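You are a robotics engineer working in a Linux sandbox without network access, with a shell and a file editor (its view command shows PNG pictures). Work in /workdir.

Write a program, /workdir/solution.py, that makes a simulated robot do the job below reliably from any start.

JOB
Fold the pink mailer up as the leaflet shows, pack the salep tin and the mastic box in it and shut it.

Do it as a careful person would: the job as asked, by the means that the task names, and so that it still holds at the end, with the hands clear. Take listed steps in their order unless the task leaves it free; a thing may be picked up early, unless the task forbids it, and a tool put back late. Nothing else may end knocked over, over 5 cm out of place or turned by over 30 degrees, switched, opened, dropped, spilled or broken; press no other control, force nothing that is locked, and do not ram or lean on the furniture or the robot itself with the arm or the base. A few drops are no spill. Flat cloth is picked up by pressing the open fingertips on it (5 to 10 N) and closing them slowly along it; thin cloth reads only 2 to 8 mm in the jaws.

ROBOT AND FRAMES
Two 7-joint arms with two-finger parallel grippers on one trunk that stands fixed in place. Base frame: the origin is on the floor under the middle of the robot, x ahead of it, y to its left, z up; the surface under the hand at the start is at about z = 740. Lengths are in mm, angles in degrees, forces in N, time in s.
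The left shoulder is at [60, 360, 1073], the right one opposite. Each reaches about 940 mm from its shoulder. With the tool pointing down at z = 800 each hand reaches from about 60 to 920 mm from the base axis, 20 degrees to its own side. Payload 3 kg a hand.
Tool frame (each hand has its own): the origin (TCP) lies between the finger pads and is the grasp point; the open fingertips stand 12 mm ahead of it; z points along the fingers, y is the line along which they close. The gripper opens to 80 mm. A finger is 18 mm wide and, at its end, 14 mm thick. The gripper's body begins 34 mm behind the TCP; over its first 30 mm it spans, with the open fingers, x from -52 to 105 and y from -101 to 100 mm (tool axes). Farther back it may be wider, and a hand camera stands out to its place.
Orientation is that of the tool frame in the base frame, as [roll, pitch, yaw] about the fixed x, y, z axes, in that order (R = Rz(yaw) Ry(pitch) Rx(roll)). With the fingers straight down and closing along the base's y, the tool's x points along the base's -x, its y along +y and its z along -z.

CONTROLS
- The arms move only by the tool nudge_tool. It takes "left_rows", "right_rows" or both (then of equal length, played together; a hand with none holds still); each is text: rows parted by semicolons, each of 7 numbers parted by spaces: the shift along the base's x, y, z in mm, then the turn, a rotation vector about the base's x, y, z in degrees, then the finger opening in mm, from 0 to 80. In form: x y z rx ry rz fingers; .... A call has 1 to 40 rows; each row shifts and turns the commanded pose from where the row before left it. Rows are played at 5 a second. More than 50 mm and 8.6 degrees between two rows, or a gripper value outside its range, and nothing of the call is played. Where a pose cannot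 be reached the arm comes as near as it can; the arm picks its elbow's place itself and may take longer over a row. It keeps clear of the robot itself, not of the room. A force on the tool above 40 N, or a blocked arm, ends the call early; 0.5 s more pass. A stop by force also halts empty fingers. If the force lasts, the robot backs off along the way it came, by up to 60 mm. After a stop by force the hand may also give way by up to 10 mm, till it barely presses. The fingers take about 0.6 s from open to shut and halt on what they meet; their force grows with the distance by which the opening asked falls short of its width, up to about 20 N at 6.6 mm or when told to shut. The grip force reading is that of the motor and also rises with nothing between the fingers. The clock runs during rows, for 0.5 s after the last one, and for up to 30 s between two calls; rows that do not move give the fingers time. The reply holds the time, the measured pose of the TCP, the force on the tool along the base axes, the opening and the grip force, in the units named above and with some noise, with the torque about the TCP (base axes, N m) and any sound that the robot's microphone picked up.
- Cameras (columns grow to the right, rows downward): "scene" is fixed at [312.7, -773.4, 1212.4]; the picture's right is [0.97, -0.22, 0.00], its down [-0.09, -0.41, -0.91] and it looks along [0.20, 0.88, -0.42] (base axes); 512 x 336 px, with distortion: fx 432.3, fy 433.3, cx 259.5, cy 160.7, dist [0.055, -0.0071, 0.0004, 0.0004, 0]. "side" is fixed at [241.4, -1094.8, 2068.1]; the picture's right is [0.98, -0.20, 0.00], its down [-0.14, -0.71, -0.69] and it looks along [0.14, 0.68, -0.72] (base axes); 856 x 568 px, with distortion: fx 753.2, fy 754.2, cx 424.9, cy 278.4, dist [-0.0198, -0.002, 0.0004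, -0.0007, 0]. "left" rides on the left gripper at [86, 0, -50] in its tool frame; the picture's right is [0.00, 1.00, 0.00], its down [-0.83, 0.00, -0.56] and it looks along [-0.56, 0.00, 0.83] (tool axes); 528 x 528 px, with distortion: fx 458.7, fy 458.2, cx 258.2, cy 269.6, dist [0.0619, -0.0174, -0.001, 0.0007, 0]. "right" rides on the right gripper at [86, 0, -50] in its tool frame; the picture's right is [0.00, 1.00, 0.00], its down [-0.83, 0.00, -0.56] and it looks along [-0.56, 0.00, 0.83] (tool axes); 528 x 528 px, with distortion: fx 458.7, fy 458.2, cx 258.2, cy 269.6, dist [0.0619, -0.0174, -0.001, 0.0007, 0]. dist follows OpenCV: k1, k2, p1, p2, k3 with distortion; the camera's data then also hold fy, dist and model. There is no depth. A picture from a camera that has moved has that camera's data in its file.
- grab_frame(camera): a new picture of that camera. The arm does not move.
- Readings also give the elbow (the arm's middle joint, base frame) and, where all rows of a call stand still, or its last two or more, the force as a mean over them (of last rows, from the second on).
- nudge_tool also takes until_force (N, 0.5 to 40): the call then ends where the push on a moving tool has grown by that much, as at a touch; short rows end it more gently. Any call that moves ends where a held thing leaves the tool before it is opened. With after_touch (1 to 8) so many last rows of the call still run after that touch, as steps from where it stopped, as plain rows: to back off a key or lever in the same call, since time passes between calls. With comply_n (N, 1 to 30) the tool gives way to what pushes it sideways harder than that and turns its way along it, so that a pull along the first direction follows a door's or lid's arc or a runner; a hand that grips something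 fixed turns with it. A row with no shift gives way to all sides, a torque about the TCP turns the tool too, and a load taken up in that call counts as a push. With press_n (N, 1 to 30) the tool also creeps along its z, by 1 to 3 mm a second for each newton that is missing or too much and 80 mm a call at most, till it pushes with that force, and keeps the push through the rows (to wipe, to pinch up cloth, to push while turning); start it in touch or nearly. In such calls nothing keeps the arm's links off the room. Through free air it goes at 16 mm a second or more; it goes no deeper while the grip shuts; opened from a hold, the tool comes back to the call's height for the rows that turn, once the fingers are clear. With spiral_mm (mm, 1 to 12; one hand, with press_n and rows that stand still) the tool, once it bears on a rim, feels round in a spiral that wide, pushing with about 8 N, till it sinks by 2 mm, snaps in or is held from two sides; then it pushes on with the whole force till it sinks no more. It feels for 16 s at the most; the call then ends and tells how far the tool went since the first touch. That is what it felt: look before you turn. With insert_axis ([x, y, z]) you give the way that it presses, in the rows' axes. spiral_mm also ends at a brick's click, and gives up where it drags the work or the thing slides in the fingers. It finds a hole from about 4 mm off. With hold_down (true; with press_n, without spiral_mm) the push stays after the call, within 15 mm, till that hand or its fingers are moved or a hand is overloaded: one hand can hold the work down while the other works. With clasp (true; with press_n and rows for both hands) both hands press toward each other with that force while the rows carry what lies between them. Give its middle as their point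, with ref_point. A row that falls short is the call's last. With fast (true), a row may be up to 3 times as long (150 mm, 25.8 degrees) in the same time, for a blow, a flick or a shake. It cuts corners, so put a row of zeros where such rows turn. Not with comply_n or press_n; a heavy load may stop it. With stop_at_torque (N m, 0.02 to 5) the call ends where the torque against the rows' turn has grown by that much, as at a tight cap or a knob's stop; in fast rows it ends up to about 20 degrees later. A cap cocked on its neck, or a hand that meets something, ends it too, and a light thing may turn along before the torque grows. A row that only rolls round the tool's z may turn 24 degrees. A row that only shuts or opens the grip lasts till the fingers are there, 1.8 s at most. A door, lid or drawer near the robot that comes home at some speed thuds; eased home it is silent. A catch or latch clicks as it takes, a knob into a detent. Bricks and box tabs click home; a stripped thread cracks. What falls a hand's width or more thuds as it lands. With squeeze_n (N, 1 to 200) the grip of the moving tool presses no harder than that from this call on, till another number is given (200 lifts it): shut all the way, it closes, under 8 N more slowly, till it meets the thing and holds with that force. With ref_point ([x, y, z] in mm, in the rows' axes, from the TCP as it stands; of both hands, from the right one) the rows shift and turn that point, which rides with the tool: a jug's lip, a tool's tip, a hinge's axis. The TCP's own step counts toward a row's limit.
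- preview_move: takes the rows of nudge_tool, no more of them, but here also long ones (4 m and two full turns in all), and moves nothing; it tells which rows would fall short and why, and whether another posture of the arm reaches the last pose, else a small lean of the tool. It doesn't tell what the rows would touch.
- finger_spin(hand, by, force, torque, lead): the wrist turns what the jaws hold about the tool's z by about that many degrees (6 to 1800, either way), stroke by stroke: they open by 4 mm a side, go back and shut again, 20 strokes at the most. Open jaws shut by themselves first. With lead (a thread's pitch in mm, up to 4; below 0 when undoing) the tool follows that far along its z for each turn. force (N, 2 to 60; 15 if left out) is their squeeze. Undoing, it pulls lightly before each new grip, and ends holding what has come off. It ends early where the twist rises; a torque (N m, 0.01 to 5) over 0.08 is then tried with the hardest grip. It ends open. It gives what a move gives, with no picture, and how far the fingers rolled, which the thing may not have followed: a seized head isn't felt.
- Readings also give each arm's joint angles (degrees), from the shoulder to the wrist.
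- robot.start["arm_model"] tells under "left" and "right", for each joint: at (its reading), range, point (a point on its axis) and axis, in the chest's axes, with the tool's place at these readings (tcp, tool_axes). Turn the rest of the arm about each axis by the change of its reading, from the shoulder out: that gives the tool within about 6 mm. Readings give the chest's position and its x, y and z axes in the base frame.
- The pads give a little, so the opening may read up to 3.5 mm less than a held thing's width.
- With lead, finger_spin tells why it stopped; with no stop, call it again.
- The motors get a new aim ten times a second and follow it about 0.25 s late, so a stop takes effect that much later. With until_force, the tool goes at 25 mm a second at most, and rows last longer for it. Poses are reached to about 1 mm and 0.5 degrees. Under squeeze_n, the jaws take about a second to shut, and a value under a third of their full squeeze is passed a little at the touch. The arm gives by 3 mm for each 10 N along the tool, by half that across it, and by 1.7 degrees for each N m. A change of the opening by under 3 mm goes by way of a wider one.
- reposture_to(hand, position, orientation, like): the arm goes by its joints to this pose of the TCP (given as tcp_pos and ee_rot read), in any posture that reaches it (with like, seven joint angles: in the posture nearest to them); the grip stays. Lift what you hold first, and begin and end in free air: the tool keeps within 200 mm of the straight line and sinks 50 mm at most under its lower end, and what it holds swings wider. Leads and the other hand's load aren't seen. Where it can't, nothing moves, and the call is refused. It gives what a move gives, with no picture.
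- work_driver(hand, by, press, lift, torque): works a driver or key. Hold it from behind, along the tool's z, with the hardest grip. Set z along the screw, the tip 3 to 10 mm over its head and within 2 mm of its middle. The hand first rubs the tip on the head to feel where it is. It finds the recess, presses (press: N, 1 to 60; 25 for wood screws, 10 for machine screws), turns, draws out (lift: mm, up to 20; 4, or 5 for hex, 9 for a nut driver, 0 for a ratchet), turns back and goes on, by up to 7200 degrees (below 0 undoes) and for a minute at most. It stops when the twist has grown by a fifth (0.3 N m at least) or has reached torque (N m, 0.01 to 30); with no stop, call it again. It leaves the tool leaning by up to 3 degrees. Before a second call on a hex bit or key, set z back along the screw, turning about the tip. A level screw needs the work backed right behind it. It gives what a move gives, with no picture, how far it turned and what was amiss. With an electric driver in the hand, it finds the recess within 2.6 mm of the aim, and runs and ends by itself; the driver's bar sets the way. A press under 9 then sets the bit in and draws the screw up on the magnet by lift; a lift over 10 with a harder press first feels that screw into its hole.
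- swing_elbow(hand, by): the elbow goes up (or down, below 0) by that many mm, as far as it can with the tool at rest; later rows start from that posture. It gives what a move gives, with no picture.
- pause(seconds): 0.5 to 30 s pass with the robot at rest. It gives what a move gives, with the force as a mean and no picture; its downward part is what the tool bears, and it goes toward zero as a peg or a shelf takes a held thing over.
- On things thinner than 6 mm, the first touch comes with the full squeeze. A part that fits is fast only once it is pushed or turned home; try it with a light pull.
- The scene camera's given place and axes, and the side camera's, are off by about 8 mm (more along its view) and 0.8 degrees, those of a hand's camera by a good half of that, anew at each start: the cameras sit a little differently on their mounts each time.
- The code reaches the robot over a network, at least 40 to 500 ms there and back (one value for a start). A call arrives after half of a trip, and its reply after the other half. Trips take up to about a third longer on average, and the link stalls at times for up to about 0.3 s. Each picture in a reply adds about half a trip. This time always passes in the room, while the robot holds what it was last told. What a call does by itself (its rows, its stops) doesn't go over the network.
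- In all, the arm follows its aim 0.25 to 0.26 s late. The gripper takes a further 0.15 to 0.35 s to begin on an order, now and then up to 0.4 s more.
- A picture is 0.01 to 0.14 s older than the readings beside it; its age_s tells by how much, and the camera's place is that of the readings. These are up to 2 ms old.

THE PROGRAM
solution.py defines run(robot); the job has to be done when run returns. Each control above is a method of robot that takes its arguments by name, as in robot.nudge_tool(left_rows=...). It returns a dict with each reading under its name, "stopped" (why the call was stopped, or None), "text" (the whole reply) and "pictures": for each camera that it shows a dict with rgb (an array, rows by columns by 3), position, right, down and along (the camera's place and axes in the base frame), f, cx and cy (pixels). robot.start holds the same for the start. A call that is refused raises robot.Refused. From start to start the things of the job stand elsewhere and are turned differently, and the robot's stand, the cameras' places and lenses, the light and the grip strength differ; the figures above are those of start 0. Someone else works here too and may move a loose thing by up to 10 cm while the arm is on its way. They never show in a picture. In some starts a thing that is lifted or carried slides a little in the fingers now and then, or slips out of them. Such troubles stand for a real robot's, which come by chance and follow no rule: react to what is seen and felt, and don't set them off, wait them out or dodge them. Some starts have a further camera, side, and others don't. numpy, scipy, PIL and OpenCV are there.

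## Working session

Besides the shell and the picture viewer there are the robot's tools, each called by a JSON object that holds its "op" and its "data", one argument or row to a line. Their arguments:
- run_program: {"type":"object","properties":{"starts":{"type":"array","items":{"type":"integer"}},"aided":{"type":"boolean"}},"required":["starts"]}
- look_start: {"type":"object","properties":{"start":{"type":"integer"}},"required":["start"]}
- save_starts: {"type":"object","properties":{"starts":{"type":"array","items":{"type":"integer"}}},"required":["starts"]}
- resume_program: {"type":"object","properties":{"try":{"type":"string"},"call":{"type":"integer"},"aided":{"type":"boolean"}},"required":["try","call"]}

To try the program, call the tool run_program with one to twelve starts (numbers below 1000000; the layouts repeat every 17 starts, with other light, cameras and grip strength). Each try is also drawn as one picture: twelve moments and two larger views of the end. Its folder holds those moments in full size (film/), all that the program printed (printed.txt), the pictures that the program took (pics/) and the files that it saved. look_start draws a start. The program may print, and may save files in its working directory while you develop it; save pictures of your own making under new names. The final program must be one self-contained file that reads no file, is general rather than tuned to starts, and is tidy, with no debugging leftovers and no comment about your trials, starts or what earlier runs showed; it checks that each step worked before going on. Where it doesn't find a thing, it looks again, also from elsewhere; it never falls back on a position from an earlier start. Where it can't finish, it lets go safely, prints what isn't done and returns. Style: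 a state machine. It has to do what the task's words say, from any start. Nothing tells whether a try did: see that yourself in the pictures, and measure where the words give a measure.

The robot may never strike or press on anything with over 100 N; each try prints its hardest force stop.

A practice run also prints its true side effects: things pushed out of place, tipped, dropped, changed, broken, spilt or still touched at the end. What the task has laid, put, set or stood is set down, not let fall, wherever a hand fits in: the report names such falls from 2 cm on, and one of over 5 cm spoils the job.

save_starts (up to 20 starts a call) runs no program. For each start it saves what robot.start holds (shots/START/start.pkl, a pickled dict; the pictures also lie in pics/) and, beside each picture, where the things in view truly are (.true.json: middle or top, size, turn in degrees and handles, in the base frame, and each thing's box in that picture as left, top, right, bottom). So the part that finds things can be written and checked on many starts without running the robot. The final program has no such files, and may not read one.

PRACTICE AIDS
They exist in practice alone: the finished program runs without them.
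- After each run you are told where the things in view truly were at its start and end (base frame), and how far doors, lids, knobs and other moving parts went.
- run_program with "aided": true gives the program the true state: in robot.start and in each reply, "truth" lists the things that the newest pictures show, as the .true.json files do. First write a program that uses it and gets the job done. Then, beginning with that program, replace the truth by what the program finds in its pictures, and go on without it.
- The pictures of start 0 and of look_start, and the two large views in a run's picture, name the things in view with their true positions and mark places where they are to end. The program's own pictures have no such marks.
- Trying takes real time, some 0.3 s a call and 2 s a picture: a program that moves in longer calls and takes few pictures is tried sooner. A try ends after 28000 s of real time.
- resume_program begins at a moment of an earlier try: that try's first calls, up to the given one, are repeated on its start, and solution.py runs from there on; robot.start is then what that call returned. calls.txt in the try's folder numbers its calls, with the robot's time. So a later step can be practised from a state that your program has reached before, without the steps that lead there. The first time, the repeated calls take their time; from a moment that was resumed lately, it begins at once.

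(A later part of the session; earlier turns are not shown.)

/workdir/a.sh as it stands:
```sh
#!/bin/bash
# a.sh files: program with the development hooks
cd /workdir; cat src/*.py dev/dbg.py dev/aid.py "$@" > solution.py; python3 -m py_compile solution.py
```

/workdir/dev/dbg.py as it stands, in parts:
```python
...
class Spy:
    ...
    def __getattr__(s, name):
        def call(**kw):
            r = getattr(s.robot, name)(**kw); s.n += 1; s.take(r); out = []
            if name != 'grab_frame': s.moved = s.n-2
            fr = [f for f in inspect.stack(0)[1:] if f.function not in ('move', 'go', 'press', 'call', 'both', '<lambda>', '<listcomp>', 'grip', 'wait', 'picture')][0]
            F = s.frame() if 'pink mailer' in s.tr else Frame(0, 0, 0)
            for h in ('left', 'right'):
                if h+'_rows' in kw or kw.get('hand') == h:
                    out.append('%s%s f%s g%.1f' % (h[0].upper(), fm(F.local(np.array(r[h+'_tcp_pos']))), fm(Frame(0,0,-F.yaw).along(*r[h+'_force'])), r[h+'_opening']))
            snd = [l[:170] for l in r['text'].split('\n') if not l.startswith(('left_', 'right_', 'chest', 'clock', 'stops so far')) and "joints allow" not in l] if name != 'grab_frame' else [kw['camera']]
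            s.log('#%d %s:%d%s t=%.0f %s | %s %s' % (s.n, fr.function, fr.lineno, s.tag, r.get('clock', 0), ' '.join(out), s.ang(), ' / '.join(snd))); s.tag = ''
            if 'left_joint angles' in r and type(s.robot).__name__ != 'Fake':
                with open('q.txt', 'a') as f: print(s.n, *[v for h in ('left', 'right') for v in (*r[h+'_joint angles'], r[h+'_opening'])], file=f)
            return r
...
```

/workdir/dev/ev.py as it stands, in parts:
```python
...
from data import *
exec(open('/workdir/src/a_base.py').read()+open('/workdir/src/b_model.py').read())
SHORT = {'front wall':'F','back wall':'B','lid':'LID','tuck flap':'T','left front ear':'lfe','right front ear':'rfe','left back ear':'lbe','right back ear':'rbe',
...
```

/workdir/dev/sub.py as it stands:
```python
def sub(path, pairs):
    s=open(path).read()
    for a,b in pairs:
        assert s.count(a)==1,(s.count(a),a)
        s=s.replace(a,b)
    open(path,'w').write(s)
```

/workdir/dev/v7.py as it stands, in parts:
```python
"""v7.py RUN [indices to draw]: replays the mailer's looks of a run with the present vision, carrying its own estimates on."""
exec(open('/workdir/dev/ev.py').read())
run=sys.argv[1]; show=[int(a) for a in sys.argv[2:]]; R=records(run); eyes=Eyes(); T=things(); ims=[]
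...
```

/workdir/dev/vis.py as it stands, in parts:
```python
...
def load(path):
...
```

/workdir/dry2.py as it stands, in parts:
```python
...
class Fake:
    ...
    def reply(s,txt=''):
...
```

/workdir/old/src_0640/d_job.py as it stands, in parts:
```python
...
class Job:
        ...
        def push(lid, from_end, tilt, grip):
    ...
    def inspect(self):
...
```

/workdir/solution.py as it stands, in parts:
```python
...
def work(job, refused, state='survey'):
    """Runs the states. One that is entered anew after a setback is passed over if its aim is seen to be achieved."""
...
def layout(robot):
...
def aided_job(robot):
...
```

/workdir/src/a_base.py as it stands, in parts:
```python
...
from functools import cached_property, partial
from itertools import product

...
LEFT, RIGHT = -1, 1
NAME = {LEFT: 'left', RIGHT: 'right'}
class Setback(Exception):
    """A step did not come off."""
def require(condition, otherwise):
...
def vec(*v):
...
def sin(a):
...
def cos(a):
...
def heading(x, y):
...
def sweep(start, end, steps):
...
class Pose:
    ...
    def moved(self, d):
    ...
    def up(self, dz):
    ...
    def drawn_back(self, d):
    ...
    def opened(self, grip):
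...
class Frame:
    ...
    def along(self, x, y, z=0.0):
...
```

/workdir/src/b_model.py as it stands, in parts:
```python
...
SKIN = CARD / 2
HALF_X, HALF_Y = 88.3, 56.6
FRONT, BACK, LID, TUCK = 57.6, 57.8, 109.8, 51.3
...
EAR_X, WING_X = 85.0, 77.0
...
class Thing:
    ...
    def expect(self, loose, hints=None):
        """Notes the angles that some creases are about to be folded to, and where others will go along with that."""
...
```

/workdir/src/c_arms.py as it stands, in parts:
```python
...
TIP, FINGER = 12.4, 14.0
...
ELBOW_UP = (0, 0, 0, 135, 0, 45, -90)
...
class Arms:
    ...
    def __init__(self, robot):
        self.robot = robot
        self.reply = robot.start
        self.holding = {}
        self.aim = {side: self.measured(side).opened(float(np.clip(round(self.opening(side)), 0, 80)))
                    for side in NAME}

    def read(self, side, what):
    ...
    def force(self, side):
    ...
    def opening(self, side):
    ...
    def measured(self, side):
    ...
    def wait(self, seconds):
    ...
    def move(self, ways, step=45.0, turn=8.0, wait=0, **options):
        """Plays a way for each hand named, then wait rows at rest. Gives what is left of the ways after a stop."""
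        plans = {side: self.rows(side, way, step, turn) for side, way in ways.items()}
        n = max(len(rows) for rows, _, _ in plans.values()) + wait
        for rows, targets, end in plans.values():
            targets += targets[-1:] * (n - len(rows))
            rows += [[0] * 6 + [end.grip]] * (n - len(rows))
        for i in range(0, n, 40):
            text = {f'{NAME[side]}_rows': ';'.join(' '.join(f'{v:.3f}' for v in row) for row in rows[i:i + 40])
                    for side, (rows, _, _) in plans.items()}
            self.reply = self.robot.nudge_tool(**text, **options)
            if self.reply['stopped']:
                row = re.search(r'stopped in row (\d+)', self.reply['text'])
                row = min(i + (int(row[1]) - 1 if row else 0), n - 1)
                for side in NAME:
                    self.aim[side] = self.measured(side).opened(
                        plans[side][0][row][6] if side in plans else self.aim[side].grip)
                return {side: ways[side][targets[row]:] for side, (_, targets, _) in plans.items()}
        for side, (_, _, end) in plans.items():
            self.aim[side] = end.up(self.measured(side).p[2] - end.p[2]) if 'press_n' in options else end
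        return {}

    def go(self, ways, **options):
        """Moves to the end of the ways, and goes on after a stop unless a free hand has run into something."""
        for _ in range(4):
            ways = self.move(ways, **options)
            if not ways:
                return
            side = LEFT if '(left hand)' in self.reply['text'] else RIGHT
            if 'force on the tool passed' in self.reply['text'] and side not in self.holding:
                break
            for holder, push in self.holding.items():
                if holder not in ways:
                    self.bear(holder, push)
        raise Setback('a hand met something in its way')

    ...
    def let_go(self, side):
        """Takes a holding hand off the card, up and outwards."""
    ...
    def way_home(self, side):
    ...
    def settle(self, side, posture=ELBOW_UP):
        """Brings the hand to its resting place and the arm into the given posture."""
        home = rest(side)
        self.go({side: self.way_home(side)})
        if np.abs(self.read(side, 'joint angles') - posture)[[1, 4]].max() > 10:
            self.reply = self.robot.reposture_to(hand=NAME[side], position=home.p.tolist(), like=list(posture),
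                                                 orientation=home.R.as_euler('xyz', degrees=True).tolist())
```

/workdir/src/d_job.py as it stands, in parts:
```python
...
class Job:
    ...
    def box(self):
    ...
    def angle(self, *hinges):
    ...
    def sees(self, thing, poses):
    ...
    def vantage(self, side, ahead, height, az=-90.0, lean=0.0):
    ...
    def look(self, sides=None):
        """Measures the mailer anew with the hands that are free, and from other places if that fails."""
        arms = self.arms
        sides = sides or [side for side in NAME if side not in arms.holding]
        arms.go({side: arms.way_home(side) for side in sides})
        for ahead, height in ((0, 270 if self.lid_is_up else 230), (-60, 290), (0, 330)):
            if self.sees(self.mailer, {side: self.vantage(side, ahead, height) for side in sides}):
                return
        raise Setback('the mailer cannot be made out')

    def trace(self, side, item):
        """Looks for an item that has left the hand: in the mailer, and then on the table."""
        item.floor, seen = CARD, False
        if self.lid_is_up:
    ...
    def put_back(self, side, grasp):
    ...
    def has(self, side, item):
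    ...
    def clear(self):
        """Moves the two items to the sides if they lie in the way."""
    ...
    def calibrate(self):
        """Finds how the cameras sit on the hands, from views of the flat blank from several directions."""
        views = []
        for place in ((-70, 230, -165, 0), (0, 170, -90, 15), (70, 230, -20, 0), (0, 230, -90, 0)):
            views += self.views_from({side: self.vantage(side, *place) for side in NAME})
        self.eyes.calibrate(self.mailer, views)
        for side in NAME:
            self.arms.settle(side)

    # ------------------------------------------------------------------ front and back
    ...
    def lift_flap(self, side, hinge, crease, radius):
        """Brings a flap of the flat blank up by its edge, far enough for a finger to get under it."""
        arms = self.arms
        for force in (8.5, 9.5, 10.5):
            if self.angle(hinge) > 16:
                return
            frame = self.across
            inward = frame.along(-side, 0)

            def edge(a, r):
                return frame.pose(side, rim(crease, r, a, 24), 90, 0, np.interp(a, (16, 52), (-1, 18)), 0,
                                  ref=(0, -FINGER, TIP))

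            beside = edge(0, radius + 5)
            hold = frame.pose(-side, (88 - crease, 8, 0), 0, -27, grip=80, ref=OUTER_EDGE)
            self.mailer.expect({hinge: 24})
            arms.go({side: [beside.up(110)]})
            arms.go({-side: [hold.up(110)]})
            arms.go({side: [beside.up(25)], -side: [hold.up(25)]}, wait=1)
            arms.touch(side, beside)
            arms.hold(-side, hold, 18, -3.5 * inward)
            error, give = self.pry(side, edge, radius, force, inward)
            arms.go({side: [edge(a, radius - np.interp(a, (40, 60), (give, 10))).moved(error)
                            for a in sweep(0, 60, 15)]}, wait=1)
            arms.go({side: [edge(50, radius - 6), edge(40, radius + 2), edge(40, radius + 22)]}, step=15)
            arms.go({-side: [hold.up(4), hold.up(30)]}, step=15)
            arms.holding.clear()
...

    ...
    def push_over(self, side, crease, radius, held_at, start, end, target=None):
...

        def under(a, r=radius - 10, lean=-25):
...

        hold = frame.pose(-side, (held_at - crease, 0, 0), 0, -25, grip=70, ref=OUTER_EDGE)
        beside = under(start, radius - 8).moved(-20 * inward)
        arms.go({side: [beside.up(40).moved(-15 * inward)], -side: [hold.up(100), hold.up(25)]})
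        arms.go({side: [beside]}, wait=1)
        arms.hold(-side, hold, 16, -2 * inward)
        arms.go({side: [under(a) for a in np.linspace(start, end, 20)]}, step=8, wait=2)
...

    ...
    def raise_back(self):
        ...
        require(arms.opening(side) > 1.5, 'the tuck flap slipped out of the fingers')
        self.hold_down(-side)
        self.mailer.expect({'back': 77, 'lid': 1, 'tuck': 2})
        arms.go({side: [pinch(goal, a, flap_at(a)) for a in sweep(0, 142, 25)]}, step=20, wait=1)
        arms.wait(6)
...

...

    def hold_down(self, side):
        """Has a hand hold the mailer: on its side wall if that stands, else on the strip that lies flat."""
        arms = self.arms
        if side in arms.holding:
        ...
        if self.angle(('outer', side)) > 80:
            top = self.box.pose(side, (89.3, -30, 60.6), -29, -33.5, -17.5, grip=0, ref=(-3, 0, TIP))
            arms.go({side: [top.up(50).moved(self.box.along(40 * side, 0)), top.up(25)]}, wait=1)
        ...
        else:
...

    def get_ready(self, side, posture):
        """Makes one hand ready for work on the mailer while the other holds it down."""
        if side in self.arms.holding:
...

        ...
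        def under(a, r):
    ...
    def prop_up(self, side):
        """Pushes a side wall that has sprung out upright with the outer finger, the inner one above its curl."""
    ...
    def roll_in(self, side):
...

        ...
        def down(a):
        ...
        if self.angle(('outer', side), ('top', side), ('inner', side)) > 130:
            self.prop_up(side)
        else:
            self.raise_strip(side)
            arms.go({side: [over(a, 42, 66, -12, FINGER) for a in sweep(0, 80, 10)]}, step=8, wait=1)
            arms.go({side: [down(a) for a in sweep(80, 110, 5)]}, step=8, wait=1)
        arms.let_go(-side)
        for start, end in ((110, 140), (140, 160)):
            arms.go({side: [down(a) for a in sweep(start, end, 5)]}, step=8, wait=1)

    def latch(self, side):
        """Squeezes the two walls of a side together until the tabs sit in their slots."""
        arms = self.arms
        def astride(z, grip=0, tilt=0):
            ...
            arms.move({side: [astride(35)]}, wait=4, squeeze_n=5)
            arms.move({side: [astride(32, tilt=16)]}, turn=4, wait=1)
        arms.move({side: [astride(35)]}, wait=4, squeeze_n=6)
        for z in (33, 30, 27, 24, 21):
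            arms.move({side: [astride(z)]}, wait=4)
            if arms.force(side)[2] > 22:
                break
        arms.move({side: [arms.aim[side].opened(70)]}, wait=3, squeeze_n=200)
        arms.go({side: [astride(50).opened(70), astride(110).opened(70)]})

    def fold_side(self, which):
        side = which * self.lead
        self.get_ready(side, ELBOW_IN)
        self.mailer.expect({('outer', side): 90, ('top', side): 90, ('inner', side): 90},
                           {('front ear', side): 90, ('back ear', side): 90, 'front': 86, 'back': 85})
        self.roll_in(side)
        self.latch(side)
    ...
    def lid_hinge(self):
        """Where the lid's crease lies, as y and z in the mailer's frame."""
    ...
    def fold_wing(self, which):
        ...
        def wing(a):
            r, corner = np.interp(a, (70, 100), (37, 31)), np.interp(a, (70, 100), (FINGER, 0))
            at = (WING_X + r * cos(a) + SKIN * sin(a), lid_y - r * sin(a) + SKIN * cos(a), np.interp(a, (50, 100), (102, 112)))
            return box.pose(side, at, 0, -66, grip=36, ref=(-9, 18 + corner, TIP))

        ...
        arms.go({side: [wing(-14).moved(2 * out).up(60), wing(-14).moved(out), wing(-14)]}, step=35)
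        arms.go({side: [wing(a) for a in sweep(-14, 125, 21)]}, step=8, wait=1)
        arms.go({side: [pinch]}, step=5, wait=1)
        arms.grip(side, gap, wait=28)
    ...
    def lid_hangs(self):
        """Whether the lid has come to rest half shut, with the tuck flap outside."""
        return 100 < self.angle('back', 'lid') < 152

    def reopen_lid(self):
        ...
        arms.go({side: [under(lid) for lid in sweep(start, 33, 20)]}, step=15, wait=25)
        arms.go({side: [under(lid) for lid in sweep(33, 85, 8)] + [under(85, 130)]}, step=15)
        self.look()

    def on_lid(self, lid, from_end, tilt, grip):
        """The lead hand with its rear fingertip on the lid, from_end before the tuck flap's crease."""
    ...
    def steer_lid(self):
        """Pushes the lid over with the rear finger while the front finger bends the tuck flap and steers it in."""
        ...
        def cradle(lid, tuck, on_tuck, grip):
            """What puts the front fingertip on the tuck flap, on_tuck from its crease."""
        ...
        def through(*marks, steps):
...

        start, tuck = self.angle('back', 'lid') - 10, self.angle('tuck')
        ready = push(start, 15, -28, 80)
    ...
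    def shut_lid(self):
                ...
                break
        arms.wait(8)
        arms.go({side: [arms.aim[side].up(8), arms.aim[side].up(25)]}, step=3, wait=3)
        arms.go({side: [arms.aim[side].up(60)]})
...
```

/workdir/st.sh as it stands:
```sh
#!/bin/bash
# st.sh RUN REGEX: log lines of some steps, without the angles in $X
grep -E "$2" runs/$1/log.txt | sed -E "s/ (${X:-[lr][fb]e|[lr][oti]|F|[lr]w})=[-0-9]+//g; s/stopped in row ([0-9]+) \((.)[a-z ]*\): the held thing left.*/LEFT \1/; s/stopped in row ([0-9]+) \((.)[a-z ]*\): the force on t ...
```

```bash
cd /workdir; X='[lr][fb]e|[lr]w|F|B|LID|T|r[oti]' W=150 ./st.sh 057_start9 "^#[0-9]+ (latch|roll_in|prop_up)|SETBACK" | awk '/^#3(1[0-9]|2[0-9]|3[0-5]) /' ; echo; for s in 4 13 6; do X='[lr][fb]e|[lr]w|F|B|LID|T' W=170 ./st.sh 057_start$s "^#[0-9]+ (latch|roll_in)" | head -15; echo; done; grep -h -c "click" runs/057_start*/log.txt
```

```text
#316 roll_in L[-89.9 -0.9 76.9] f[-0.5 -0.2 1.6] g65.7 | lo=90 lt=64 li=13 | m 497 72 y-88 
#317 roll_in L[-71.8 -1.9 57.3] f[-0.7 0.8 2.5] g55.9 | lo=88 lt=94 li=13 | m 497 72 y-88 
#319 roll_in L[-71.7 -3.1 41.1] f[-0.8 -0.2 1.9] g39.6 | lo=88 lt=96 li=41 | m 496 74 y-89 
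#320 roll_in L[-76.5 -2.9 33.6] f[1.9 0.1 0.4] g28.1 | lo=89 lt=95 li=60 | m 496 73 y-89 
#321 latch L[-78.4 -3.8 33.1] f[0.4 -0.0 -0.1] g28.4 | lo=89 lt=80 li=85 | m 501 71 742 y-88 
#322 latch L[-84.0 -4.2 33.5] f[-0.5 -2.1 5.6] g12.8 | lo=90 lt=67 li=113 | m 502 71 742 y-88 
#323 latch L[-85.1 -4.5 35.5] f[-0.2 0.0 0.1] g8.8 | lo=90 lt=63 li=117 | m 501 70 744 y-88 
#324 latch L[-85.2 -4.5 35.5] f[-0.6 0.6 -1.0] g8.8 | lo=90 lt=63 li=117 | m 501 70 744 y-88 
#325 latch L[-85.0 -4.1 33.8] f[0.5 0.7 0.9] g8.9 | lo=90 lt=63 li=117 | m 501 70 742 y-88 
#326 latch L[-85.2 -4.2 33.3] f[-0.3 -1.8 7.1] g8.9 | lo=90 lt=63 li=117 | m 501 70 742 y-88 
#327 latch L[-85.4 -4.3 33.3] f[0.1 -2.9 15.5] g8.9 | lo=90 lt=63 li=117 | m 501 70 742 y-88 
#328 latch L[-85.5 -4.3 33.3] f[0.3 -3.5 22.1] g8.9 | lo=90 lt=63 li=116 | m 501 70 742 y-88 
#329 latch L[-81.4 -4.6 33.6] f[-0.4 0.7 0.9] g69.8 | lo=86 lt=61 li=78 | m 501 74 y-88 
#330 latch L[-84.0 -4.6 109.9] f[0.5 0.5 -0.9] g69.6 | lo=52 lt=52 li=66 | m 501 72 y-89 

#237 roll_in R[92.3 1.2 76.2] f[0.4 -0.8 1.8] g65.7 | ro=90 rt=65 ri=12 | m 490 61 742 y-90 
#238 roll_in R[73.8 -0.0 57.0] f[-1.0 -0.3 1.2] g57.2 | ro=90 rt=96 ri=10 | m 490 61 742 y-90 
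#240 roll_in R[70.5 -0.8 41.5] f[0.4 -0.5 3.3] g40.5 | ro=90 rt=98 ri=36 | m 489 56 y-89 
#241 roll_in R[77.2 -1.6 33.0] f[0.8 -0.4 1.6] g26.4 | ro=90 rt=98 ri=59 | m 489 58 y-89 
#242 latch R[77.4 -2.1 33.3] f[1.0 0.8 4.4] g29.2 | ro=90 rt=89 ri=73 | m 493 59 y-89 
#243 latch R[84.5 -2.3 33.1] f[0.5 -0.6 2.5] g13.6 | ro=90 rt=70 ri=110 | m 494 60 y-90 
#244 latch R[85.0 -1.6 34.7] f[0.4 -0.5 0.6] g8.9 | ro=90 rt=70 ri=110 | m 493 60 744 y-90 
#245 latch R[85.1 -1.7 34.5] f[0.7 0.2 -0.4] g9.3 | ro=90 rt=70 ri=110 | m 493 60 744 y-90 
#246 latch R[85.2 -1.7 32.5] f[0.6 -0.3 -0.6] g9.3 | ro=90 rt=70 ri=110 | m 493 60 742 y-90 
#247 latch R[85.6 -1.3 32.4] f[0.4 1.0 6.1] g9.3 | ro=90 rt=72 ri=108 | m 493 61 742 y-90 
#248 latch R[85.3 -1.3 31.4] f[0.3 0.5 9.6] g9.4 | ro=90 rt=80 ri=100 | m 493 61 y-90 heard: click, click
#249 latch R[85.3 -1.3 31.4] f[1.7 -1.2 14.8] g9.4 | ro=90 rt=80 ri=100 | m 493 61 y-90 
#250 latch R[85.4 -1.2 30.8] f[0.7 -3.3 21.2] g9.4 | ro=90 rt=85 ri=96 | m 493 61 742 y-90 
#251 latch R[85.5 -2.2 30.9] f[-0.7 0.6 -0.4] g70.3 | ro=90 rt=85 ri=95 | m 494 61 y-90 
#252 latch R[85.1 -3.0 110.8] f[-0.3 0.1 -0.1] g70.3 | ro=90 rt=85 ri=95 | m 494 61 y-90 

#223 roll_in L[-91.3 -0.0 76.8] f[-0.6 0.0 0.9] g66.3 | lo=90 lt=65 li=11 | m 500 -62 y-90 
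#224 roll_in L[-73.1 -1.2 57.3] f[0.2 -0.1 2.0] g56.9 | lo=89 lt=96 li=10 | m 500 -62 y-90 
#226 roll_in L[-70.2 -2.9 41.0] f[0.6 0.3 1.7] g42.1 | lo=89 lt=98 li=36 | m 500 -57 y-90 
#227 roll_in L[-76.7 -2.2 33.8] f[0.3 -0.3 2.7] g27.3 | lo=89 lt=98 li=58 | m 499 -59 y-90 
#228 latch L[-76.6 -2.6 34.5] f[0.3 -0.4 3.1] g29.7 | lo=90 lt=93 li=67 | m 503 -60 y-90 
#229 latch L[-84.0 -3.8 33.9] f[-0.5 -1.0 5.5] g13.5 | lo=90 lt=72 li=108 | m 505 -61 y-89 
#230 latch L[-85.3 -3.2 35.5] f[-0.1 0.5 0.1] g9.2 | lo=90 lt=71 li=109 | m 504 -62 743 y-90 
#231 latch L[-84.3 -3.1 35.3] f[0.7 0.6 -0.7] g9.4 | lo=90 lt=71 li=109 | m 504 -61 743 y-90 t1 
#232 latch L[-84.7 -2.5 33.3] f[0.4 0.5 0.1] g9.4 | lo=90 lt=72 li=109 | m 503 -62 742 y-90 
#233 latch L[-85.5 -3.4 32.8] f[0.1 -1.6 7.0] g9.5 | lo=90 lt=76 li=104 | m 504 -63 y-90 
#234 latch L[-85.5 -3.4 31.3] f[-0.3 -1.7 10.1] g9.4 | lo=90 lt=81 li=100 | m 504 -63 y-90 heard: click, click
#235 latch L[-85.6 -3.3 31.2] f[0.9 -1.3 15.5] g9.4 | lo=90 lt=81 li=100 | m 504 -63 742 y-90 
#236 latch L[-85.5 -3.1 30.5] f[-0.9 -5.0 21.5] g9.4 | lo=90 lt=88 li=93 | m 504 -63 742 y-90 
#237 latch L[-84.8 -3.0 30.7] f[-0.4 -0.4 0.0] g70.1 | lo=90 lt=87 li=93 | m 504 -62 y-90 
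#238 latch L[-85.2 -4.1 110.7] f[-0.7 0.3 -0.9] g70.1 | lo=90 lt=87 li=93 | m 504 -62 y-90 

#261 roll_in L[-93.4 1.4 76.7] f[-0.7 0.2 1.9] g65.8 | lo=90 lt=63 li=13 | m 488 -67 y-91 
#262 roll_in L[-74.7 0.0 57.4] f[0.6 -1.1 1.9] g57.0 | lo=89 lt=95 li=11 | m 488 -67 y-91 
#264 roll_in L[-69.9 -0.0 41.3] f[-0.2 0.2 1.2] g42.2 | lo=89 lt=98 li=36 | m 487 -61 y-91 
#265 roll_in L[-77.3 -1.4 33.0] f[-0.3 0.6 1.9] g26.8 | lo=89 lt=98 li=60 | m 488 -64 y-91 
#266 latch L[-77.1 -0.4 34.0] f[-0.7 1.7 2.2] g29.8 | lo=89 lt=95 li=66 | m 490 -65 y-91 
#267 latch L[-84.1 -1.3 33.4] f[-0.2 0.3 2.0] g13.6 | lo=90 lt=72 li=108 | m 492 -65 y-90 
#268 latch L[-85.2 -0.8 35.3] f[0.0 -0.4 -1.0] g9.1 | lo=90 lt=72 li=108 | m 491 -66 744 y-90 
#269 latch L[-85.3 -0.8 35.1] f[0.6 0.5 -0.5] g9.3 | lo=90 lt=72 li=108 | m 491 -66 744 y-90 
#270 latch L[-85.4 -1.0 33.2] f[-0.3 0.4 0.2] g9.3 | lo=90 lt=72 li=108 | m 491 -67 742 y-90 
#271 latch L[-85.5 -1.1 32.5] f[1.2 -0.3 4.1] g9.4 | lo=90 lt=73 li=107 | m 491 -67 742 y-90 
#272 latch L[-85.7 -0.8 31.4] f[1.1 -2.9 10.5] g9.5 | lo=90 lt=80 li=100 | m 491 -67 y-90 heard: click, click
#273 latch L[-85.7 -0.7 31.3] f[1.1 -3.8 15.5] g9.5 | lo=90 lt=81 li=100 | m 491 -67 742 y-90 
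#274 latch L[-85.6 -0.5 30.4] f[-1.8 -4.5 21.0] g9.5 | lo=90 lt=88 li=92 | m 491 -67 742 y-90 
#275 latch L[-85.7 -0.4 30.6] f[-0.3 -0.6 0.8] g70.3 | lo=90 lt=87 li=92 | m 491 -67 y-90 
#276 latch L[-86.3 0.2 110.5] f[0.3 0.5 -0.5] g70.3 | lo=90 lt=87 li=92 | m 491 -67 y-90 

2
2
2
2
2
2
2
1
```

```bash
cd /workdir; X='[lr][oti]|[lr]w' W=170 ./st.sh 057_start12 "^#[0-9]+ (lift_flap|push_over|crease_wall|pry)|SETBACK|EYES (lift|fold_front|recover)" | head -48; grep -n -E "^#(7[3-9]) " runs/057_start0/log.txt | cut -c1-200
```

```text
#50 lift_flap L[-19.8 -131.1 120.3] f[-1.5 0.7 -1.3] g0.1 |  | m 533 46 742 y-174 
#51 lift_flap R[-4.8 27.0 122.5] f[0.6 0.8 -0.4] g79.6 |  | m 533 46 742 y-174 
#52 lift_flap L[-20.5 -132.1 34.7] f[-0.6 0.3 0.0] g0.1 R[-5.3 26.6 39.1] f[-0.1 -0.6 0.7] g79.6 |  | m 533 46 742 y-174 
#57 pry L[-20.4 -127.9 12.5] f[1.0 -4.1 6.1] g0.1 |  | m 533 46 y-174 
#61 lift_flap L[-21.1 -99.6 49.3] f[0.3 -5.5 2.2] g0.1 | F=60 | m 533 45 y-174 
#62 lift_flap L[-19.6 -133.7 60.1] f[-0.7 0.4 -0.6] g0.1 | F=27 | m 533 45 y-174 
#63 lift_flap R[-5.1 28.2 42.2] f[0.2 0.2 0.9] g79.4 | F=27 | m 533 45 742 y-174 
EYES lift_flap follow pink m True 645/656 0.8s d 0.6 0.1 0.2 |
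#68 push_over L[2.3 -146.9 68.3] f[-0.2 0.1 -0.3] g29.7 R[5.2 63.4 39.2] f[0.5 0.2 0.3] g69.8 | F=27 | m 533 45 742 y-174 
#69 push_over L[3.0 -132.6 27.9] f[0.3 -0.7 -0.5] g29.7 | F=27 | m 533 45 742 y-174 
#74 push_over L[1.7 -71.8 54.9] f[-1.1 -4.5 0.7] g29.6 | F=86 B=4 | m 533 44 745 y-174 t4 left hand out of reach, approached as far as the arm can: row 15 (row 15: the ar
#75 crease_wall L[1.8 -72.3 51.2] f[-0.0 -4.3 0.7] g29.6 | F=87 B=2 | m 533 44 743 y-174 t2 
#76 crease_wall L[1.7 -73.8 47.4] f[-0.1 -2.6 0.6] g29.7 | F=86 | m 533 44 742 y-174 
#77 crease_wall L[1.7 -73.8 47.4] f[-0.0 -3.3 0.9] g29.7 | F=86 | m 533 44 742 y-174 
#78 crease_wall L[1.7 -73.8 47.4] f[0.5 -3.8 1.3] g29.7 | F=86 | m 533 44 742 y-174 
#79 crease_wall L[1.6 -75.2 42.5] f[0.5 -3.3 1.3] g29.7 | F=84 | m 533 44 742 y-174 
#80 crease_wall L[1.6 -75.2 42.5] f[0.0 -3.6 0.8] g29.7 | F=84 | m 533 44 742 y-174 
#81 crease_wall L[1.6 -75.2 42.5] f[0.1 -2.4 0.3] g29.7 | F=84 | m 533 44 742 y-174 
#82 crease_wall L[1.6 -75.2 42.5] f[0.2 -3.3 0.8] g29.7 | F=84 | m 533 44 742 y-174 
#83 crease_wall L[1.6 -75.2 42.4] f[0.1 -4.4 0.8] g29.7 | F=84 | m 533 44 742 y-174 
#84 crease_wall L[1.8 -76.0 40.5] f[0.0 -3.5 0.9] g29.7 | F=82 | m 533 44 742 y-174 
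#85 crease_wall L[2.0 -76.4 38.7] f[0.1 -3.9 0.7] g29.7 | F=81 | m 533 44 742 y-174 
#86 crease_wall L[2.0 -76.4 38.7] f[-0.3 -3.9 0.9] g29.7 | F=81 | m 533 44 742 y-174 
#87 crease_wall L[2.0 -76.4 38.7] f[0.5 -3.7 1.1] g29.7 | F=81 | m 533 44 742 y-174 
#88 crease_wall L[1.6 -76.4 36.7] f[-0.6 -4.1 0.2] g29.7 | F=80 | m 533 44 742 y-174 
#89 crease_wall L[1.6 -76.4 36.7] f[-0.7 -3.3 0.5] g29.7 | F=80 | m 533 44 742 y-174 
#90 push_over L[1.6 -76.4 36.7] f[-0.1 -3.2 0.7] g29.7 | F=80 | m 533 44 742 y-174 left hand out of reach, approached as far as the arm can: row 1 (row 1: the arm would m
#91 push_over R[3.9 43.7 113.8] f[0.2 0.5 -1.0] g69.8 | F=52 | m 536 21 742 y-174 
EYES fold_front follow pink m True 585/596 0.8s d 0.5 -0.8 0.3 |
SETBACK the look afterwards does not show it done
EYES recover follow pink m True 638/650 0.6s d 0.3 -0.4 0.3 |
#107 push_over L[1.9 -152.2 67.5] f[1.1 0.5 0.4] g30.1 R[3.2 63.5 40.5] f[-0.1 0.3 0.1] g69.6 | F=49 | m 536 20 742 y-174 
#108 push_over L[3.1 -137.6 26.6] f[-0.1 0.3 -0.3] g30.1 | F=49 | m 536 20 742 y-174 
#113 push_over L[2.2 -40.1 43.6] f[-1.0 -7.0 1.3] g30.1 | F=136 B=5 lfe=-2 rfe=-2 | m 537 20 746 y-174 t5 
#114 crease_wall L[2.2 -41.6 39.7] f[0.1 -4.8 0.9] g30.0 | F=136 B=2 lfe=-2 rfe=-3 | m 537 20 743 y-174 t2 
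#115 crease_wall L[2.0 -42.3 36.8] f[1.0 -3.2 3.1] g30.0 | F=137 lfe=-3 rfe=-3 | m 537 20 y-174 
#116 crease_wall L[2.0 -41.7 35.0] f[1.6 0.0 10.1] g30.1 | F=140 lfe=-7 rfe=-7 | m 537 20 y-174 
#117 crease_wall L[1.6 -39.9 32.7] f[2.6 -3.4 12.2] g30.1 | F=143 lfe=-14 rfe=-14 | m 537 20 y-174 
#118 crease_wall L[1.5 -39.2 31.8] f[4.1 -1.2 14.5] g30.1 | F=145 lfe=-19 rfe=-19 | m 537 20 y-174 
#119 crease_wall L[1.8 -38.5 30.7] f[2.7 -2.9 13.8] g30.1 | F=147 lfe=-24 rfe=-24 | m 537 20 y-174 
#120 crease_wall L[1.6 -37.6 29.7] f[3.4 -3.8 16.5] g30.1 | F=149 lfe=-28 rfe=-28 | m 537 20 y-174 
#121 crease_wall L[1.6 -37.8 30.1] f[1.6 -5.2 9.2] g30.1 | F=148 lfe=-28 rfe=-28 | m 537 20 y-174 
#122 push_over L[3.6 -113.9 102.4] f[-0.9 -0.4 0.1] g30.0 | F=88 lfe=-12 rfe=-12 | m 537 20 742 y-174 
#123 push_over R[2.7 66.1 114.0] f[-0.0 0.0 0.1] g69.6 | F=88 lfe=-12 rfe=-12 | m 537 20 742 y-174 
EYES fold_front follow pink m True 755/790 0.7s d 0.8 -0.2 0.3 |
#128 lift_flap R[-24.8 294.7 120.2] f[0.7 -0.4 -0.5] g0.0 | F=88 lfe=-12 rfe=-12 | m 537 20 742 y-174 
#129 lift_flap L[-9.6 136.4 124.3] f[-0.2 -0.2 -0.3] g79.6 | F=88 lfe=-12 | m 537 20 742 y-174 
#130 lift_flap L[-9.1 137.7 38.7] f[0.8 -0.3 -0.4] g79.6 R[-23.7 292.9 36.5] f[-0.2 -0.8 0.0] g0.0 | F=88 | m 537 20 742 y-174 
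83:#73 hold:667 t=150 R[0.1 67.0 17.9] f[0.2 1.6 1.0] g70.0 | F=27 | m 540 64 741 y-175 t0 
84:#74 bear:662 t=152 R[0.1 67.1 17.6] f[0.8 2.6 11.0] g69.9 | F=27 | m 541 65 742 y-175 t0 
85:#75 bear:662 t=154 R[0.1 67.1 17.6] f[0.9 0.1 15.8] g69.9 | F=27 | m 541 65 742 y-175 t0 
86:#76 push_over:1022 t=155 L[-0.6 -119.1 26.1] f[-0.1 0.9 0.9] g30.5 | F=27 | m 541 63 741 y-175 t0 stopped in row 4 (right hand): the force on the tool passed its limit at 40 N (the readings are fro
87:#77 bear:662 t=157 R[-0.5 66.2 17.7] f[0.7 0.5 9.4] g69.7 | F=27 | m 541 64 741 y-175 t0 
88:#78 bear:662 t=159 R[-0.4 66.2 17.7] f[3.1 3.0 13.9] g69.7 | F=27 | m 541 64 742 y-175 t0 
89:#79 bear:662 t=160 R[-0.4 66.3 17.7] f[0.9 0.5 14.7] g69.7 | F=27 | m 541 64 742 y-175 t0 
```

```bash
cd /workdir; grep -E "^#(74|76|90) " runs/057_start12/log.txt | cut -c100-700; awk '$1>=66 && $1<=76' runs/057_start12/q.txt; echo; awk '$1>=105 && $1<=114' runs/057_start12/q.txt; grep -c "out of reach" runs/05[3-7]_start*/log.txt | grep -v ":0"; grep -h "out of reach" runs/05[3-7]_start*/log.txt | sed -E 's/ [A-Za-z]+=[-0-9]+//g' | cut -c1-330 | head -20
```

```text
4 left hand out of reach, approached as far as the arm can: row 15 (row 15: the arm would meet the other arm; short by 4.0 mm and 0.0 degrees)

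ft hand out of reach, approached as far as the arm can: row 1 (row 1: the arm would meet the other arm; short by 16.0 mm and 1.0 degrees)
68 -117.9 -27.0 137.0 136.7 80.6 40.2 -131.8 29.7 45.3 34.5 -10.9 119.0 66.0 30.2 -118.4 69.8
69 -120.6 -34.0 142.1 133.1 88.0 40.5 -135.9 29.7 45.2 34.4 -10.9 119.1 66.0 30.1 -118.4 69.8
70 -120.6 -34.0 142.0 133.2 88.1 40.5 -135.9 29.7 43.7 37.7 -9.4 117.0 68.0 29.3 -120.9 69.7
71 -120.6 -34.0 142.0 133.2 88.1 40.5 -135.9 29.7 43.7 37.8 -9.3 116.9 67.9 29.2 -120.8 69.7
72 -120.6 -34.0 142.0 133.2 88.1 40.5 -135.9 29.7 43.8 37.8 -9.3 117.0 67.8 29.1 -120.7 69.7
73 -120.6 -34.0 142.0 133.2 88.1 40.5 -135.9 29.7 43.7 37.7 -9.3 117.0 67.9 29.1 -120.9 69.7
74 -111.3 -33.8 138.1 130.1 85.7 40.5 -125.8 29.6 43.7 37.7 -9.3 117.0 67.9 29.1 -120.9 69.7
75 -115.1 -32.8 142.2 130.0 84.8 38.4 -126.2 29.6 43.7 37.7 -9.3 117.0 67.9 29.1 -120.9 69.8
76 -113.8 -34.0 140.6 129.8 86.2 39.5 -126.9 29.7 43.7 37.7 -9.3 117.0 67.9 29.1 -120.9 69.8

107 -7.4 23.0 28.9 139.3 51.6 14.7 -114.7 30.1 31.1 32.6 1.2 121.5 58.2 25.8 -118.0 69.6
108 -7.1 31.7 30.5 135.9 53.4 8.7 -117.9 30.1 31.1 32.8 1.2 121.4 58.1 25.8 -117.9 69.6
109 -7.1 31.7 30.5 135.9 53.4 8.7 -117.9 30.1 31.4 36.1 1.0 119.5 60.6 25.4 -120.5 69.9
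110 -7.1 31.7 30.5 135.9 53.4 8.7 -117.9 30.1 31.3 36.2 1.0 119.4 60.6 25.4 -120.5 69.9
111 -7.1 31.7 30.5 135.9 53.4 8.7 -117.9 30.1 31.3 36.2 1.1 119.5 60.6 25.3 -120.5 69.9
112 -7.1 31.7 30.5 135.9 53.4 8.7 -117.9 30.1 31.3 36.2 1.1 119.5 60.6 25.2 -120.6 69.9
113 0.6 34.6 31.3 130.3 33.8 6.6 -91.8 30.1 31.2 36.1 1.1 119.5 60.6 25.2 -120.6 69.9
114 0.3 35.3 31.4 130.3 33.8 6.2 -92.2 30.0 31.2 36.1 1.1 119.5 60.6 25.2 -120.6 69.9
runs/057_start12/log.txt:2
runs/057_start6/log.txt:1
#74 push_over:1022 L[1.7 -71.8 54.9] f[-1.1 -4.5 0.7] g29.6 | | m 533 44 745 y-174 t4 left hand out of reach, approached as far as the arm can: row 15 (row 15: the arm would meet the other arm; short by 4.0 mm and 0.0 degrees)
#90 push_over:1026 L[1.6 -76.4 36.7] f[-0.1 -3.2 0.7] g29.7 | | m 533 44 742 y-174 t0 left hand out of reach, approached as far as the arm can: row 1 (row 1: the arm would meet the other arm; short by 16.0 mm and 1.0 degrees)
#139 lift_flap:986 R[-23.5 275.3 45.7] f[2.1 11.2 6.8] g0.1 | | m 538 44 742 y177 t0 right hand out of reach, approached as far as the arm can: row 13 (row 13: joint 3, 7 at its end (1 is at the shoulder); short by 2.0 mm and 3.0 degrees)
```

```bash
cd /workdir; cat > /tmp/e.py <<'EOF'
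import sys; sys.path.insert(0,'/workdir/dev')
from sub import sub
sub('src/c_arms.py',[
('''        self.holding = {}
''','''        self.holding = {}
        self.clicks = 0
'''),
('''            if self.reply['stopped']:
                row = re.search(r'stopped in row (\\d+)', self.reply['text'])
                row = min(i + (int(row[1]) - 1 if row else 0), n - 1)
''','''            self.clicks += len(re.findall(r'heard:.*click', self.reply['text']))
            row = re.search(r'(?:stopped in|as far as the arm can:) row (\\d+)', self.reply['text'])
            if row or self.reply['stopped']:
                row = min(i + (int(row[1]) - 1 if row else 0), n - 1)
'''),
("raise Setback('a hand met something in its way')","raise Setback('a hand could not get along its way')"),
('''        self.go({side: self.way_home(side)})
        if np.abs(self.read(side, 'joint angles') - posture)[[1, 4]].max() > 10:
''','''        self.go({side: self.way_home(side)})
        astray = np.linalg.norm(self.measured(side).p - home.p) > 2.5
        if astray or np.abs(self.read(side, 'joint angles') - posture)[[1, 4]].max() > 10:
'''),
])
sub('src/a_base.py',[])
sub('src/d_job.py',[
('''        for ahead, height in ((0, 270 if self.lid_is_up else 230), (-60, 290), (0, 330)):
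            if self.sees(self.mailer, {side: self.vantage(side, ahead, height) for side in sides}):
''','''        wings_in = self.angle(('wing', LEFT), ('wing', RIGHT)) > 130
        best = (50, 300, -90, -8) if wings_in else (0, 270 if self.lid_is_up else 230)
        for place in (best, (-60, 290), (0, 330)):
            if self.sees(self.mailer, {side: self.vantage(side, *place) for side in sides}):
'''),
('''        arms = self.arms
        arms.holding.clear()
        if self.load and self.has(self.load.side, self.load.item):
            self.put_back(self.load.side, self.load.grasp)
        for side in NAME:
            arms.move({side: [arms.aim[side].opened(max(arms.aim[side].grip, 30))]}, wait=2, squeeze_n=200)
            arms.move({side: [arms.aim[side].drawn_back(15), arms.aim[side].drawn_back(50).up(20)]}, step=15)
            arms.settle(side)
''','''        arms = self.arms
        holders, arms.holding = arms.holding, {}
        if self.load and self.has(self.load.side, self.load.item):
            self.put_back(self.load.side, self.load.grasp)
        for side in sorted(NAME, key=lambda hand: hand in holders):
            if side not in holders:
                arms.move({side: [arms.aim[side].opened(np.clip(arms.opening(side) + 18, 30, 80))]}, wait=3, squeeze_n=200)
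            at = arms.aim[side].up(4)
            arms.move({side: [at, at.drawn_back(15), at.drawn_back(50).up(20)]}, step=15)
            arms.settle(side)
'''),
('''        self.eyes.calibrate(self.mailer, views)
        for side in NAME:
            self.arms.settle(side)
''','''        self.eyes.calibrate(self.mailer, views)
'''),
('''            self.mailer.expect({hinge: 24})
''','''            self.mailer.expect({hinge: 24})
            for hand in NAME:
                arms.settle(hand)
'''),
('''        beside = under(start, radius - 8).moved(-20 * inward)
''','''        beside = under(start, radius - 8).moved(-20 * inward)
        for hand in NAME:
            arms.settle(hand)
'''),
('''    def hold_down(self, side):
        """Has a hand hold the mailer: on its side wall if that stands, else on the strip that lies flat."""
''','''    def hold_down(self, side, y=-30):
        """Has a hand hold the mailer: at y on its side wall if that stands, else on the strip that lies flat."""
'''),
('(89.3, -30, 60.6)','(89.3, y, 60.6)'),
('''    def get_ready(self, side, posture):
''','''    def get_ready(self, side, posture, held_at=-30):
'''),
('''            self.hold_down(-side)
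            self.look()
        self.arms.settle(side, posture)''','''            self.hold_down(-side, held_at)
            self.look()
        self.arms.settle(side, posture)'''),
('''            self.prop_up(side)
        else:
''','''            self.prop_up(side)
            start, caught = 110, 134
        else:
'''),
('''            arms.go({side: [down(a) for a in sweep(80, 110, 5)]}, step=8, wait=1)
        arms.let_go(-side)
        for start, end in ((110, 140), (140, 160)):
''','''            start, caught = 80, 110
        arms.go({side: [down(a) for a in sweep(start, caught, 5)]}, step=8, wait=1)
        arms.let_go(-side)
        for start, end in ((caught, 140), (140, 160)):
'''),
('''            arms.move({side: [astride(32, tilt=16)]}, turn=4, wait=1)
        arms.move({side: [astride(35)]}, wait=4, squeeze_n=6)
        for z in (33, 30, 27, 24, 21):
            arms.move({side: [astride(z)]}, wait=4)
            if arms.force(side)[2] > 22:
                break
''','''            arms.move({side: [astride(32, tilt=16)]}, turn=4, wait=1)
        else:
            raise Setback('the two walls do not come together')
        clicks = arms.clicks
        arms.move({side: [astride(35)]}, wait=4, squeeze_n=6)
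        for slack in (12.5, 14, 12.5, None):
            for z in (33, 30, 27, 24, 21):
                arms.move({side: [astride(z)]}, wait=4)
                if arms.force(side)[2] > 20:
                    break
            if arms.clicks > clicks or not slack:
                break
            for grip in (0, slack, 0):
                arms.move({side: [astride(31, grip)]}, wait=5)
'''),
('''        """Squeezes the two walls of a side together until the tabs sit in their slots."""''',
 '''        """Squeezes the two walls of a side together and presses on them. Tabs that have overshot their slots get slack."""'''),
('''            r, corner = np.interp(a, (70, 100), (37, 31)), np.interp(a, (70, 100), (FINGER, 0))
            at = (WING_X + r * cos(a) + SKIN * sin(a), lid_y - r * sin(a) + SKIN * cos(a), np.interp(a, (50, 100), (102, 112)))
''','''            r, corner = np.interp(a, (0, 40, 70, 100), (38, 44, 44, 31)), np.interp(a, (70, 100), (FINGER, 0))
            z = np.interp(a, (0, 35, 100), (102, 108, 112))
            at = (WING_X + r * cos(a) + SKIN * sin(a), lid_y - r * sin(a) + SKIN * cos(a), z)
'''),
('''        arms.go({side: [wing(a) for a in sweep(-14, 125, 21)]}, step=8, wait=1)
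''','''        require(not arms.move({side: [wing(a) for a in sweep(-14, 125, 21)]}, step=8, wait=1, until_force=13),
                'the wing does not give')
'''),
('return 100 < self.angle(\'back\', \'lid\') < 152','return 114 < self.angle(\'back\', \'lid\') < 152'),
('''        arms.go({side: [under(lid) for lid in sweep(33, 85, 8)] + [under(85, 130)]}, step=15)
''','''        arms.go({side: [under(lid) for lid in sweep(33, 85, 8)] + [under(85, 130)]}, step=15)
        arms.let_go(-side)
'''),
])
s=open('src/d_job.py').read()
a=s.index("        start, tuck = self.angle('back', 'lid') - 10"); b=s.index("        arms.wait(8)\n        arms.go({side: [arms.aim[side].up(8)")
s=s[:a]+'''        def advance(way):
            arms.go({side: way}, step=4, wait=1)
            require(np.linalg.norm(arms.force(side)) < 17 and arms.opening(side) < way[-1].grip + 8, 'the tuck flap jams')

        lid, tuck = self.angle('back', 'lid'), self.angle('tuck')
        start = heading(*self.lid_hinge() + LID * vec(cos(lid), sin(lid)) - (HALF_Y - 1, BACK + SKIN)) - 12
        ready = push(start, 10, -28, 80)
        arms.go({side: [ready.up(70).moved(box.along(120 * side, -40)), ready.up(60).moved(box.along(0, 5)), ready]},
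                step=25, wait=1)
        marks = (start, 10, -28), (max(90, start + 15), 22, -28), (140, 36, -26)
        arms.go({side: [push(*mark, 80) for mark in through(*marks, steps=20)]}, step=8, wait=1)
        for mark in through((140, tuck - 6, 39, 76), (143, 114, 36, 50), steps=7):
            advance([push(*cradle(*mark))])
        for marks in pairwise(((143, 114, 36), (151, 116, 35), (159, 114, 26), (166, 106, 15))):
            advance([push(*cradle(*mark, 50)) for mark in through(*marks, steps=5)])
        for marks in pairwise((cradle(166, 106, 15, 50)[:3], (173, 49, -5), (174, 42, -20), (174, 28, -20))):
            advance([push(*mark, 50) for mark in through(*marks, steps=5)])

    def shut_lid(self):
        arms, side = self.arms, self.lead
        self.get_ready(side, ELBOW_UP, held_at=10)
        self.mailer.expect({'back': 90, 'lid': 91, 'tuck': 88})
        if self.angle('back', 'lid') < 152:
            self.steer_lid()
        else:
            arms.go({side: [self.on_lid(150, 28, -20, 50).up(z) for z in (60, 0)]})
        for lid in range(174, 192, 2):
            arms.go({side: [self.on_lid(lid, 28, -15, 50)]}, step=4, wait=3)
            if arms.force(side)[2] > (9 if lid > 177 else 6):
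                break
'''+s[b:]
open('src/d_job.py','w').write(s)
sub('src/a_base.py',[('from itertools import product','from itertools import pairwise, product')])
EOF
python3 /tmp/e.py; python3 --version; cat d.sh; ./a.sh dev/y3.py; time W=5000 ./dd.sh 1 9
```

```text
Python 3.13.15
#!/bin/bash
for s in "$@"; do echo "== $s"; python3 dry2.py $s 2>&1 | grep -E "GAP|UNREACH|fast|\.j[0-9]|table|Error|line |Could|mailer is|\.[a-z0-9]+-[A-Za-z]+ " | sed 's/t=.*| m [^y]*y[-0-9]* t[^ ]*/ /' | cut -c1-200; done
== 1 | #95 views_from l.fast 32 | #98 settle l.fast 35 | #116 crease_back r.fast 26 | #117 crease_back r.l7-LID -8; r.l7-T -22; r.slab-lw -2 | #118 crease_back r.l7-LID -9; r.l7-T -27; r.slab-lw -4 | #119 crease_back r.fast 26 | #126 fold_back_ear r.slab-F 3 | #128 fold_back_ear r.slab-F 4 | #153 fold_back_ear l.slab-F 3 | #155 fold_back_ear l.slab-F 4 | #185 roll_in l.slab-lfe 5 | #191 latch l.slab-lfe 4 | #229 roll_in r.slab-rfe 5 | #230 faulty r.slab-rfe 5 | Could not fold the other side wall: the look afterwards does not show it done. | #261 roll_in r.slab-ri 1; r.slab-rfe 5 | #262 latch r.slab-ri 3 | #263 latch r.slab-ri 0 | #264 latch r.slab-ri 1 | #265 latch r.slab-ri 3 | #266 latch r.slab-ri 1 | #267 latch r.slab-rfe 4; r.slab-ri -1 | #270 latch r.slab-ri 1 | #271 latch r.slab-rfe 4; r.slab-ri -1 | #274 latch r.slab-ri 1 | #275 latch r.slab-rfe 4; r.slab-ri -1 | #278 latch r.slab-ri 1 | #328 fold_tuck l.slab-T -15 | #330 fold_tuck l.slab-T -7 | #354 stow l.slab-lo 3; l.slab-lt 3; l.slab-li 3; l.slab-ro 4; l.slab-rt 3; l.slab-ri 3 | #357 pack_tin l.slab-ro 2; l.slab-rt 2; l.slab-ri 2 | #358 pack_tin l.slab-lt 2; l.slab-li 2; l.slab-ro 2; l.slab-rt 2; l.slab-ri 2; l.slab-lo 2 | #373 pick r.j6=11 | #374 pick r.j6=9 | #376 carry r.j6=9 | Could not shut the lid: the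 look afterwards does not show it done. | The mailer is folded, packed and shut. | 
== 9 | #7 views_from l.j6=10 | #9 pick l.j6=4 | #10 pick l.j6=0 | #12 carry l.j6=1 | #62 push_over r.j6=10 | #64 push_over r.j6=9 | #65 push_over r.j6=10 | #75 lift_flap r.j6=11 | #77 hold r.j6=9 | #81 lift_flap r.j6=9 | #82 look r.j6=11 | #91 hold r.j6=11 | #94 push_over r.j6=11 | #105 hold_down r.j6=9 | #106 hold r.j6=6 | #117 crease_back l.l7-LID -8; l.l7-T -22; l.slab-rw -2 | #118 crease_back l.l7-LID -9; l.l7-T -27; l.slab-rw -4 | #126 fold_back_ear l.slab-F 3; GAP 11 r.fore/l.fore | #128 fold_back_ear l.slab-F 4 | #138 let_go r.j6=7 | #153 fold_back_ear r.slab-F 3 | #155 fold_back_ear r.slab-F 4 | #185 roll_in r.slab-rfe 5 | #186 faulty r.slab-rfe 5 | Could not fold the first side wall: the look afterwards does not show it done. | #217 roll_in r.slab-ri 1; r.slab-rfe 5 | #218 latch r.slab-ri 3 | #219 latch r.slab-ri 0 | #220 latch r.slab-ri 1 | #221 latch r.slab-ri 3 | #222 latch r.slab-ri 1 | #223 latch r.slab-rfe 4; r.slab-ri -1 | #226 latch r.slab-ri 1 | #227 latch r.slab-rfe 4; r.slab-ri -1 | #230 latch r.slab-ri 1 | #231 latch r.slab-rfe 4; r.slab-ri -1 | #234 latch r.slab-ri 1 | #261 roll_in l.slab-lfe 5 | #267 latch l.slab-lfe 4 | #328 fold_tuck r.slab-T -15 | #330 fold_tuck r.slab-T -7 | #348 carry l.j6=10 | #352 carry l.j6=11 | #354 stow l.slab-lo 3; l.slab-lt 3; l.slab-li 3; l.slab-ro 4; l.slab-rt 3; l.slab-ri 3 | #357 pack_tin l.slab-ro 2; l.slab-rt 2; l.slab-ri 2 | #358 pack_tin l.slab-lt 2; l.slab-li 2; l.slab-ro 2; l.slab-rt 2; l.slab-ri 2; l.slab-lo 2 | #371 views_from r.j4=170; r.j6=8 | #373 pick r.j6=0 | #374 pick r.j6=-0 | #375 pick r.j6=-4 | #376 carry r.j6=0 | Could not shut the lid: the look afterwards does not show it done. | The mailer is folded, packed and shut.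 | 
real	4m35.570s
user	8m57.395s
sys	0m0.419s
```

```bash
cd /workdir; grep -c -E "held_at=10|def rethink|self.clicks" src/*.py; cat > dev/y4.py <<'EOF'
def run(robot):
    spy, job = aided_job(robot); n = layout(robot)
    if n in (3, 9):
        latch, count = job.latch, [0]
        def faulty(side):
            count[0] += 1
            if count[0] != (2 if n == 3 else 1): return latch(side)
            a = job.arms; a.grip(side, 70); a.go({side: [a.aim[side].up(80)]})
        job.latch = faulty
    if n == 5:
        go, seen = job.arms.go, [0]
        def spied(ways, **kw):
            go(ways, **kw)
            if inspect.stack(0)[1].function == 'advance':
                seen[0] += 1
                if seen[0] == 9: raise Setback('INJECTED')
        job.arms.go = spied
    work(job, robot.Refused)
EOF
sed -i "s/'grip', 'wait', 'picture')/'grip', 'wait', 'picture', 'spied', 'advance')/" dev/dbg.py; ./a.sh dev/y4.py; wc -l solution.py
```

```text
src/a_base.py:0
src/b_model.py:1
src/c_arms.py:2
src/d_job.py:1
1699 solution.py
```

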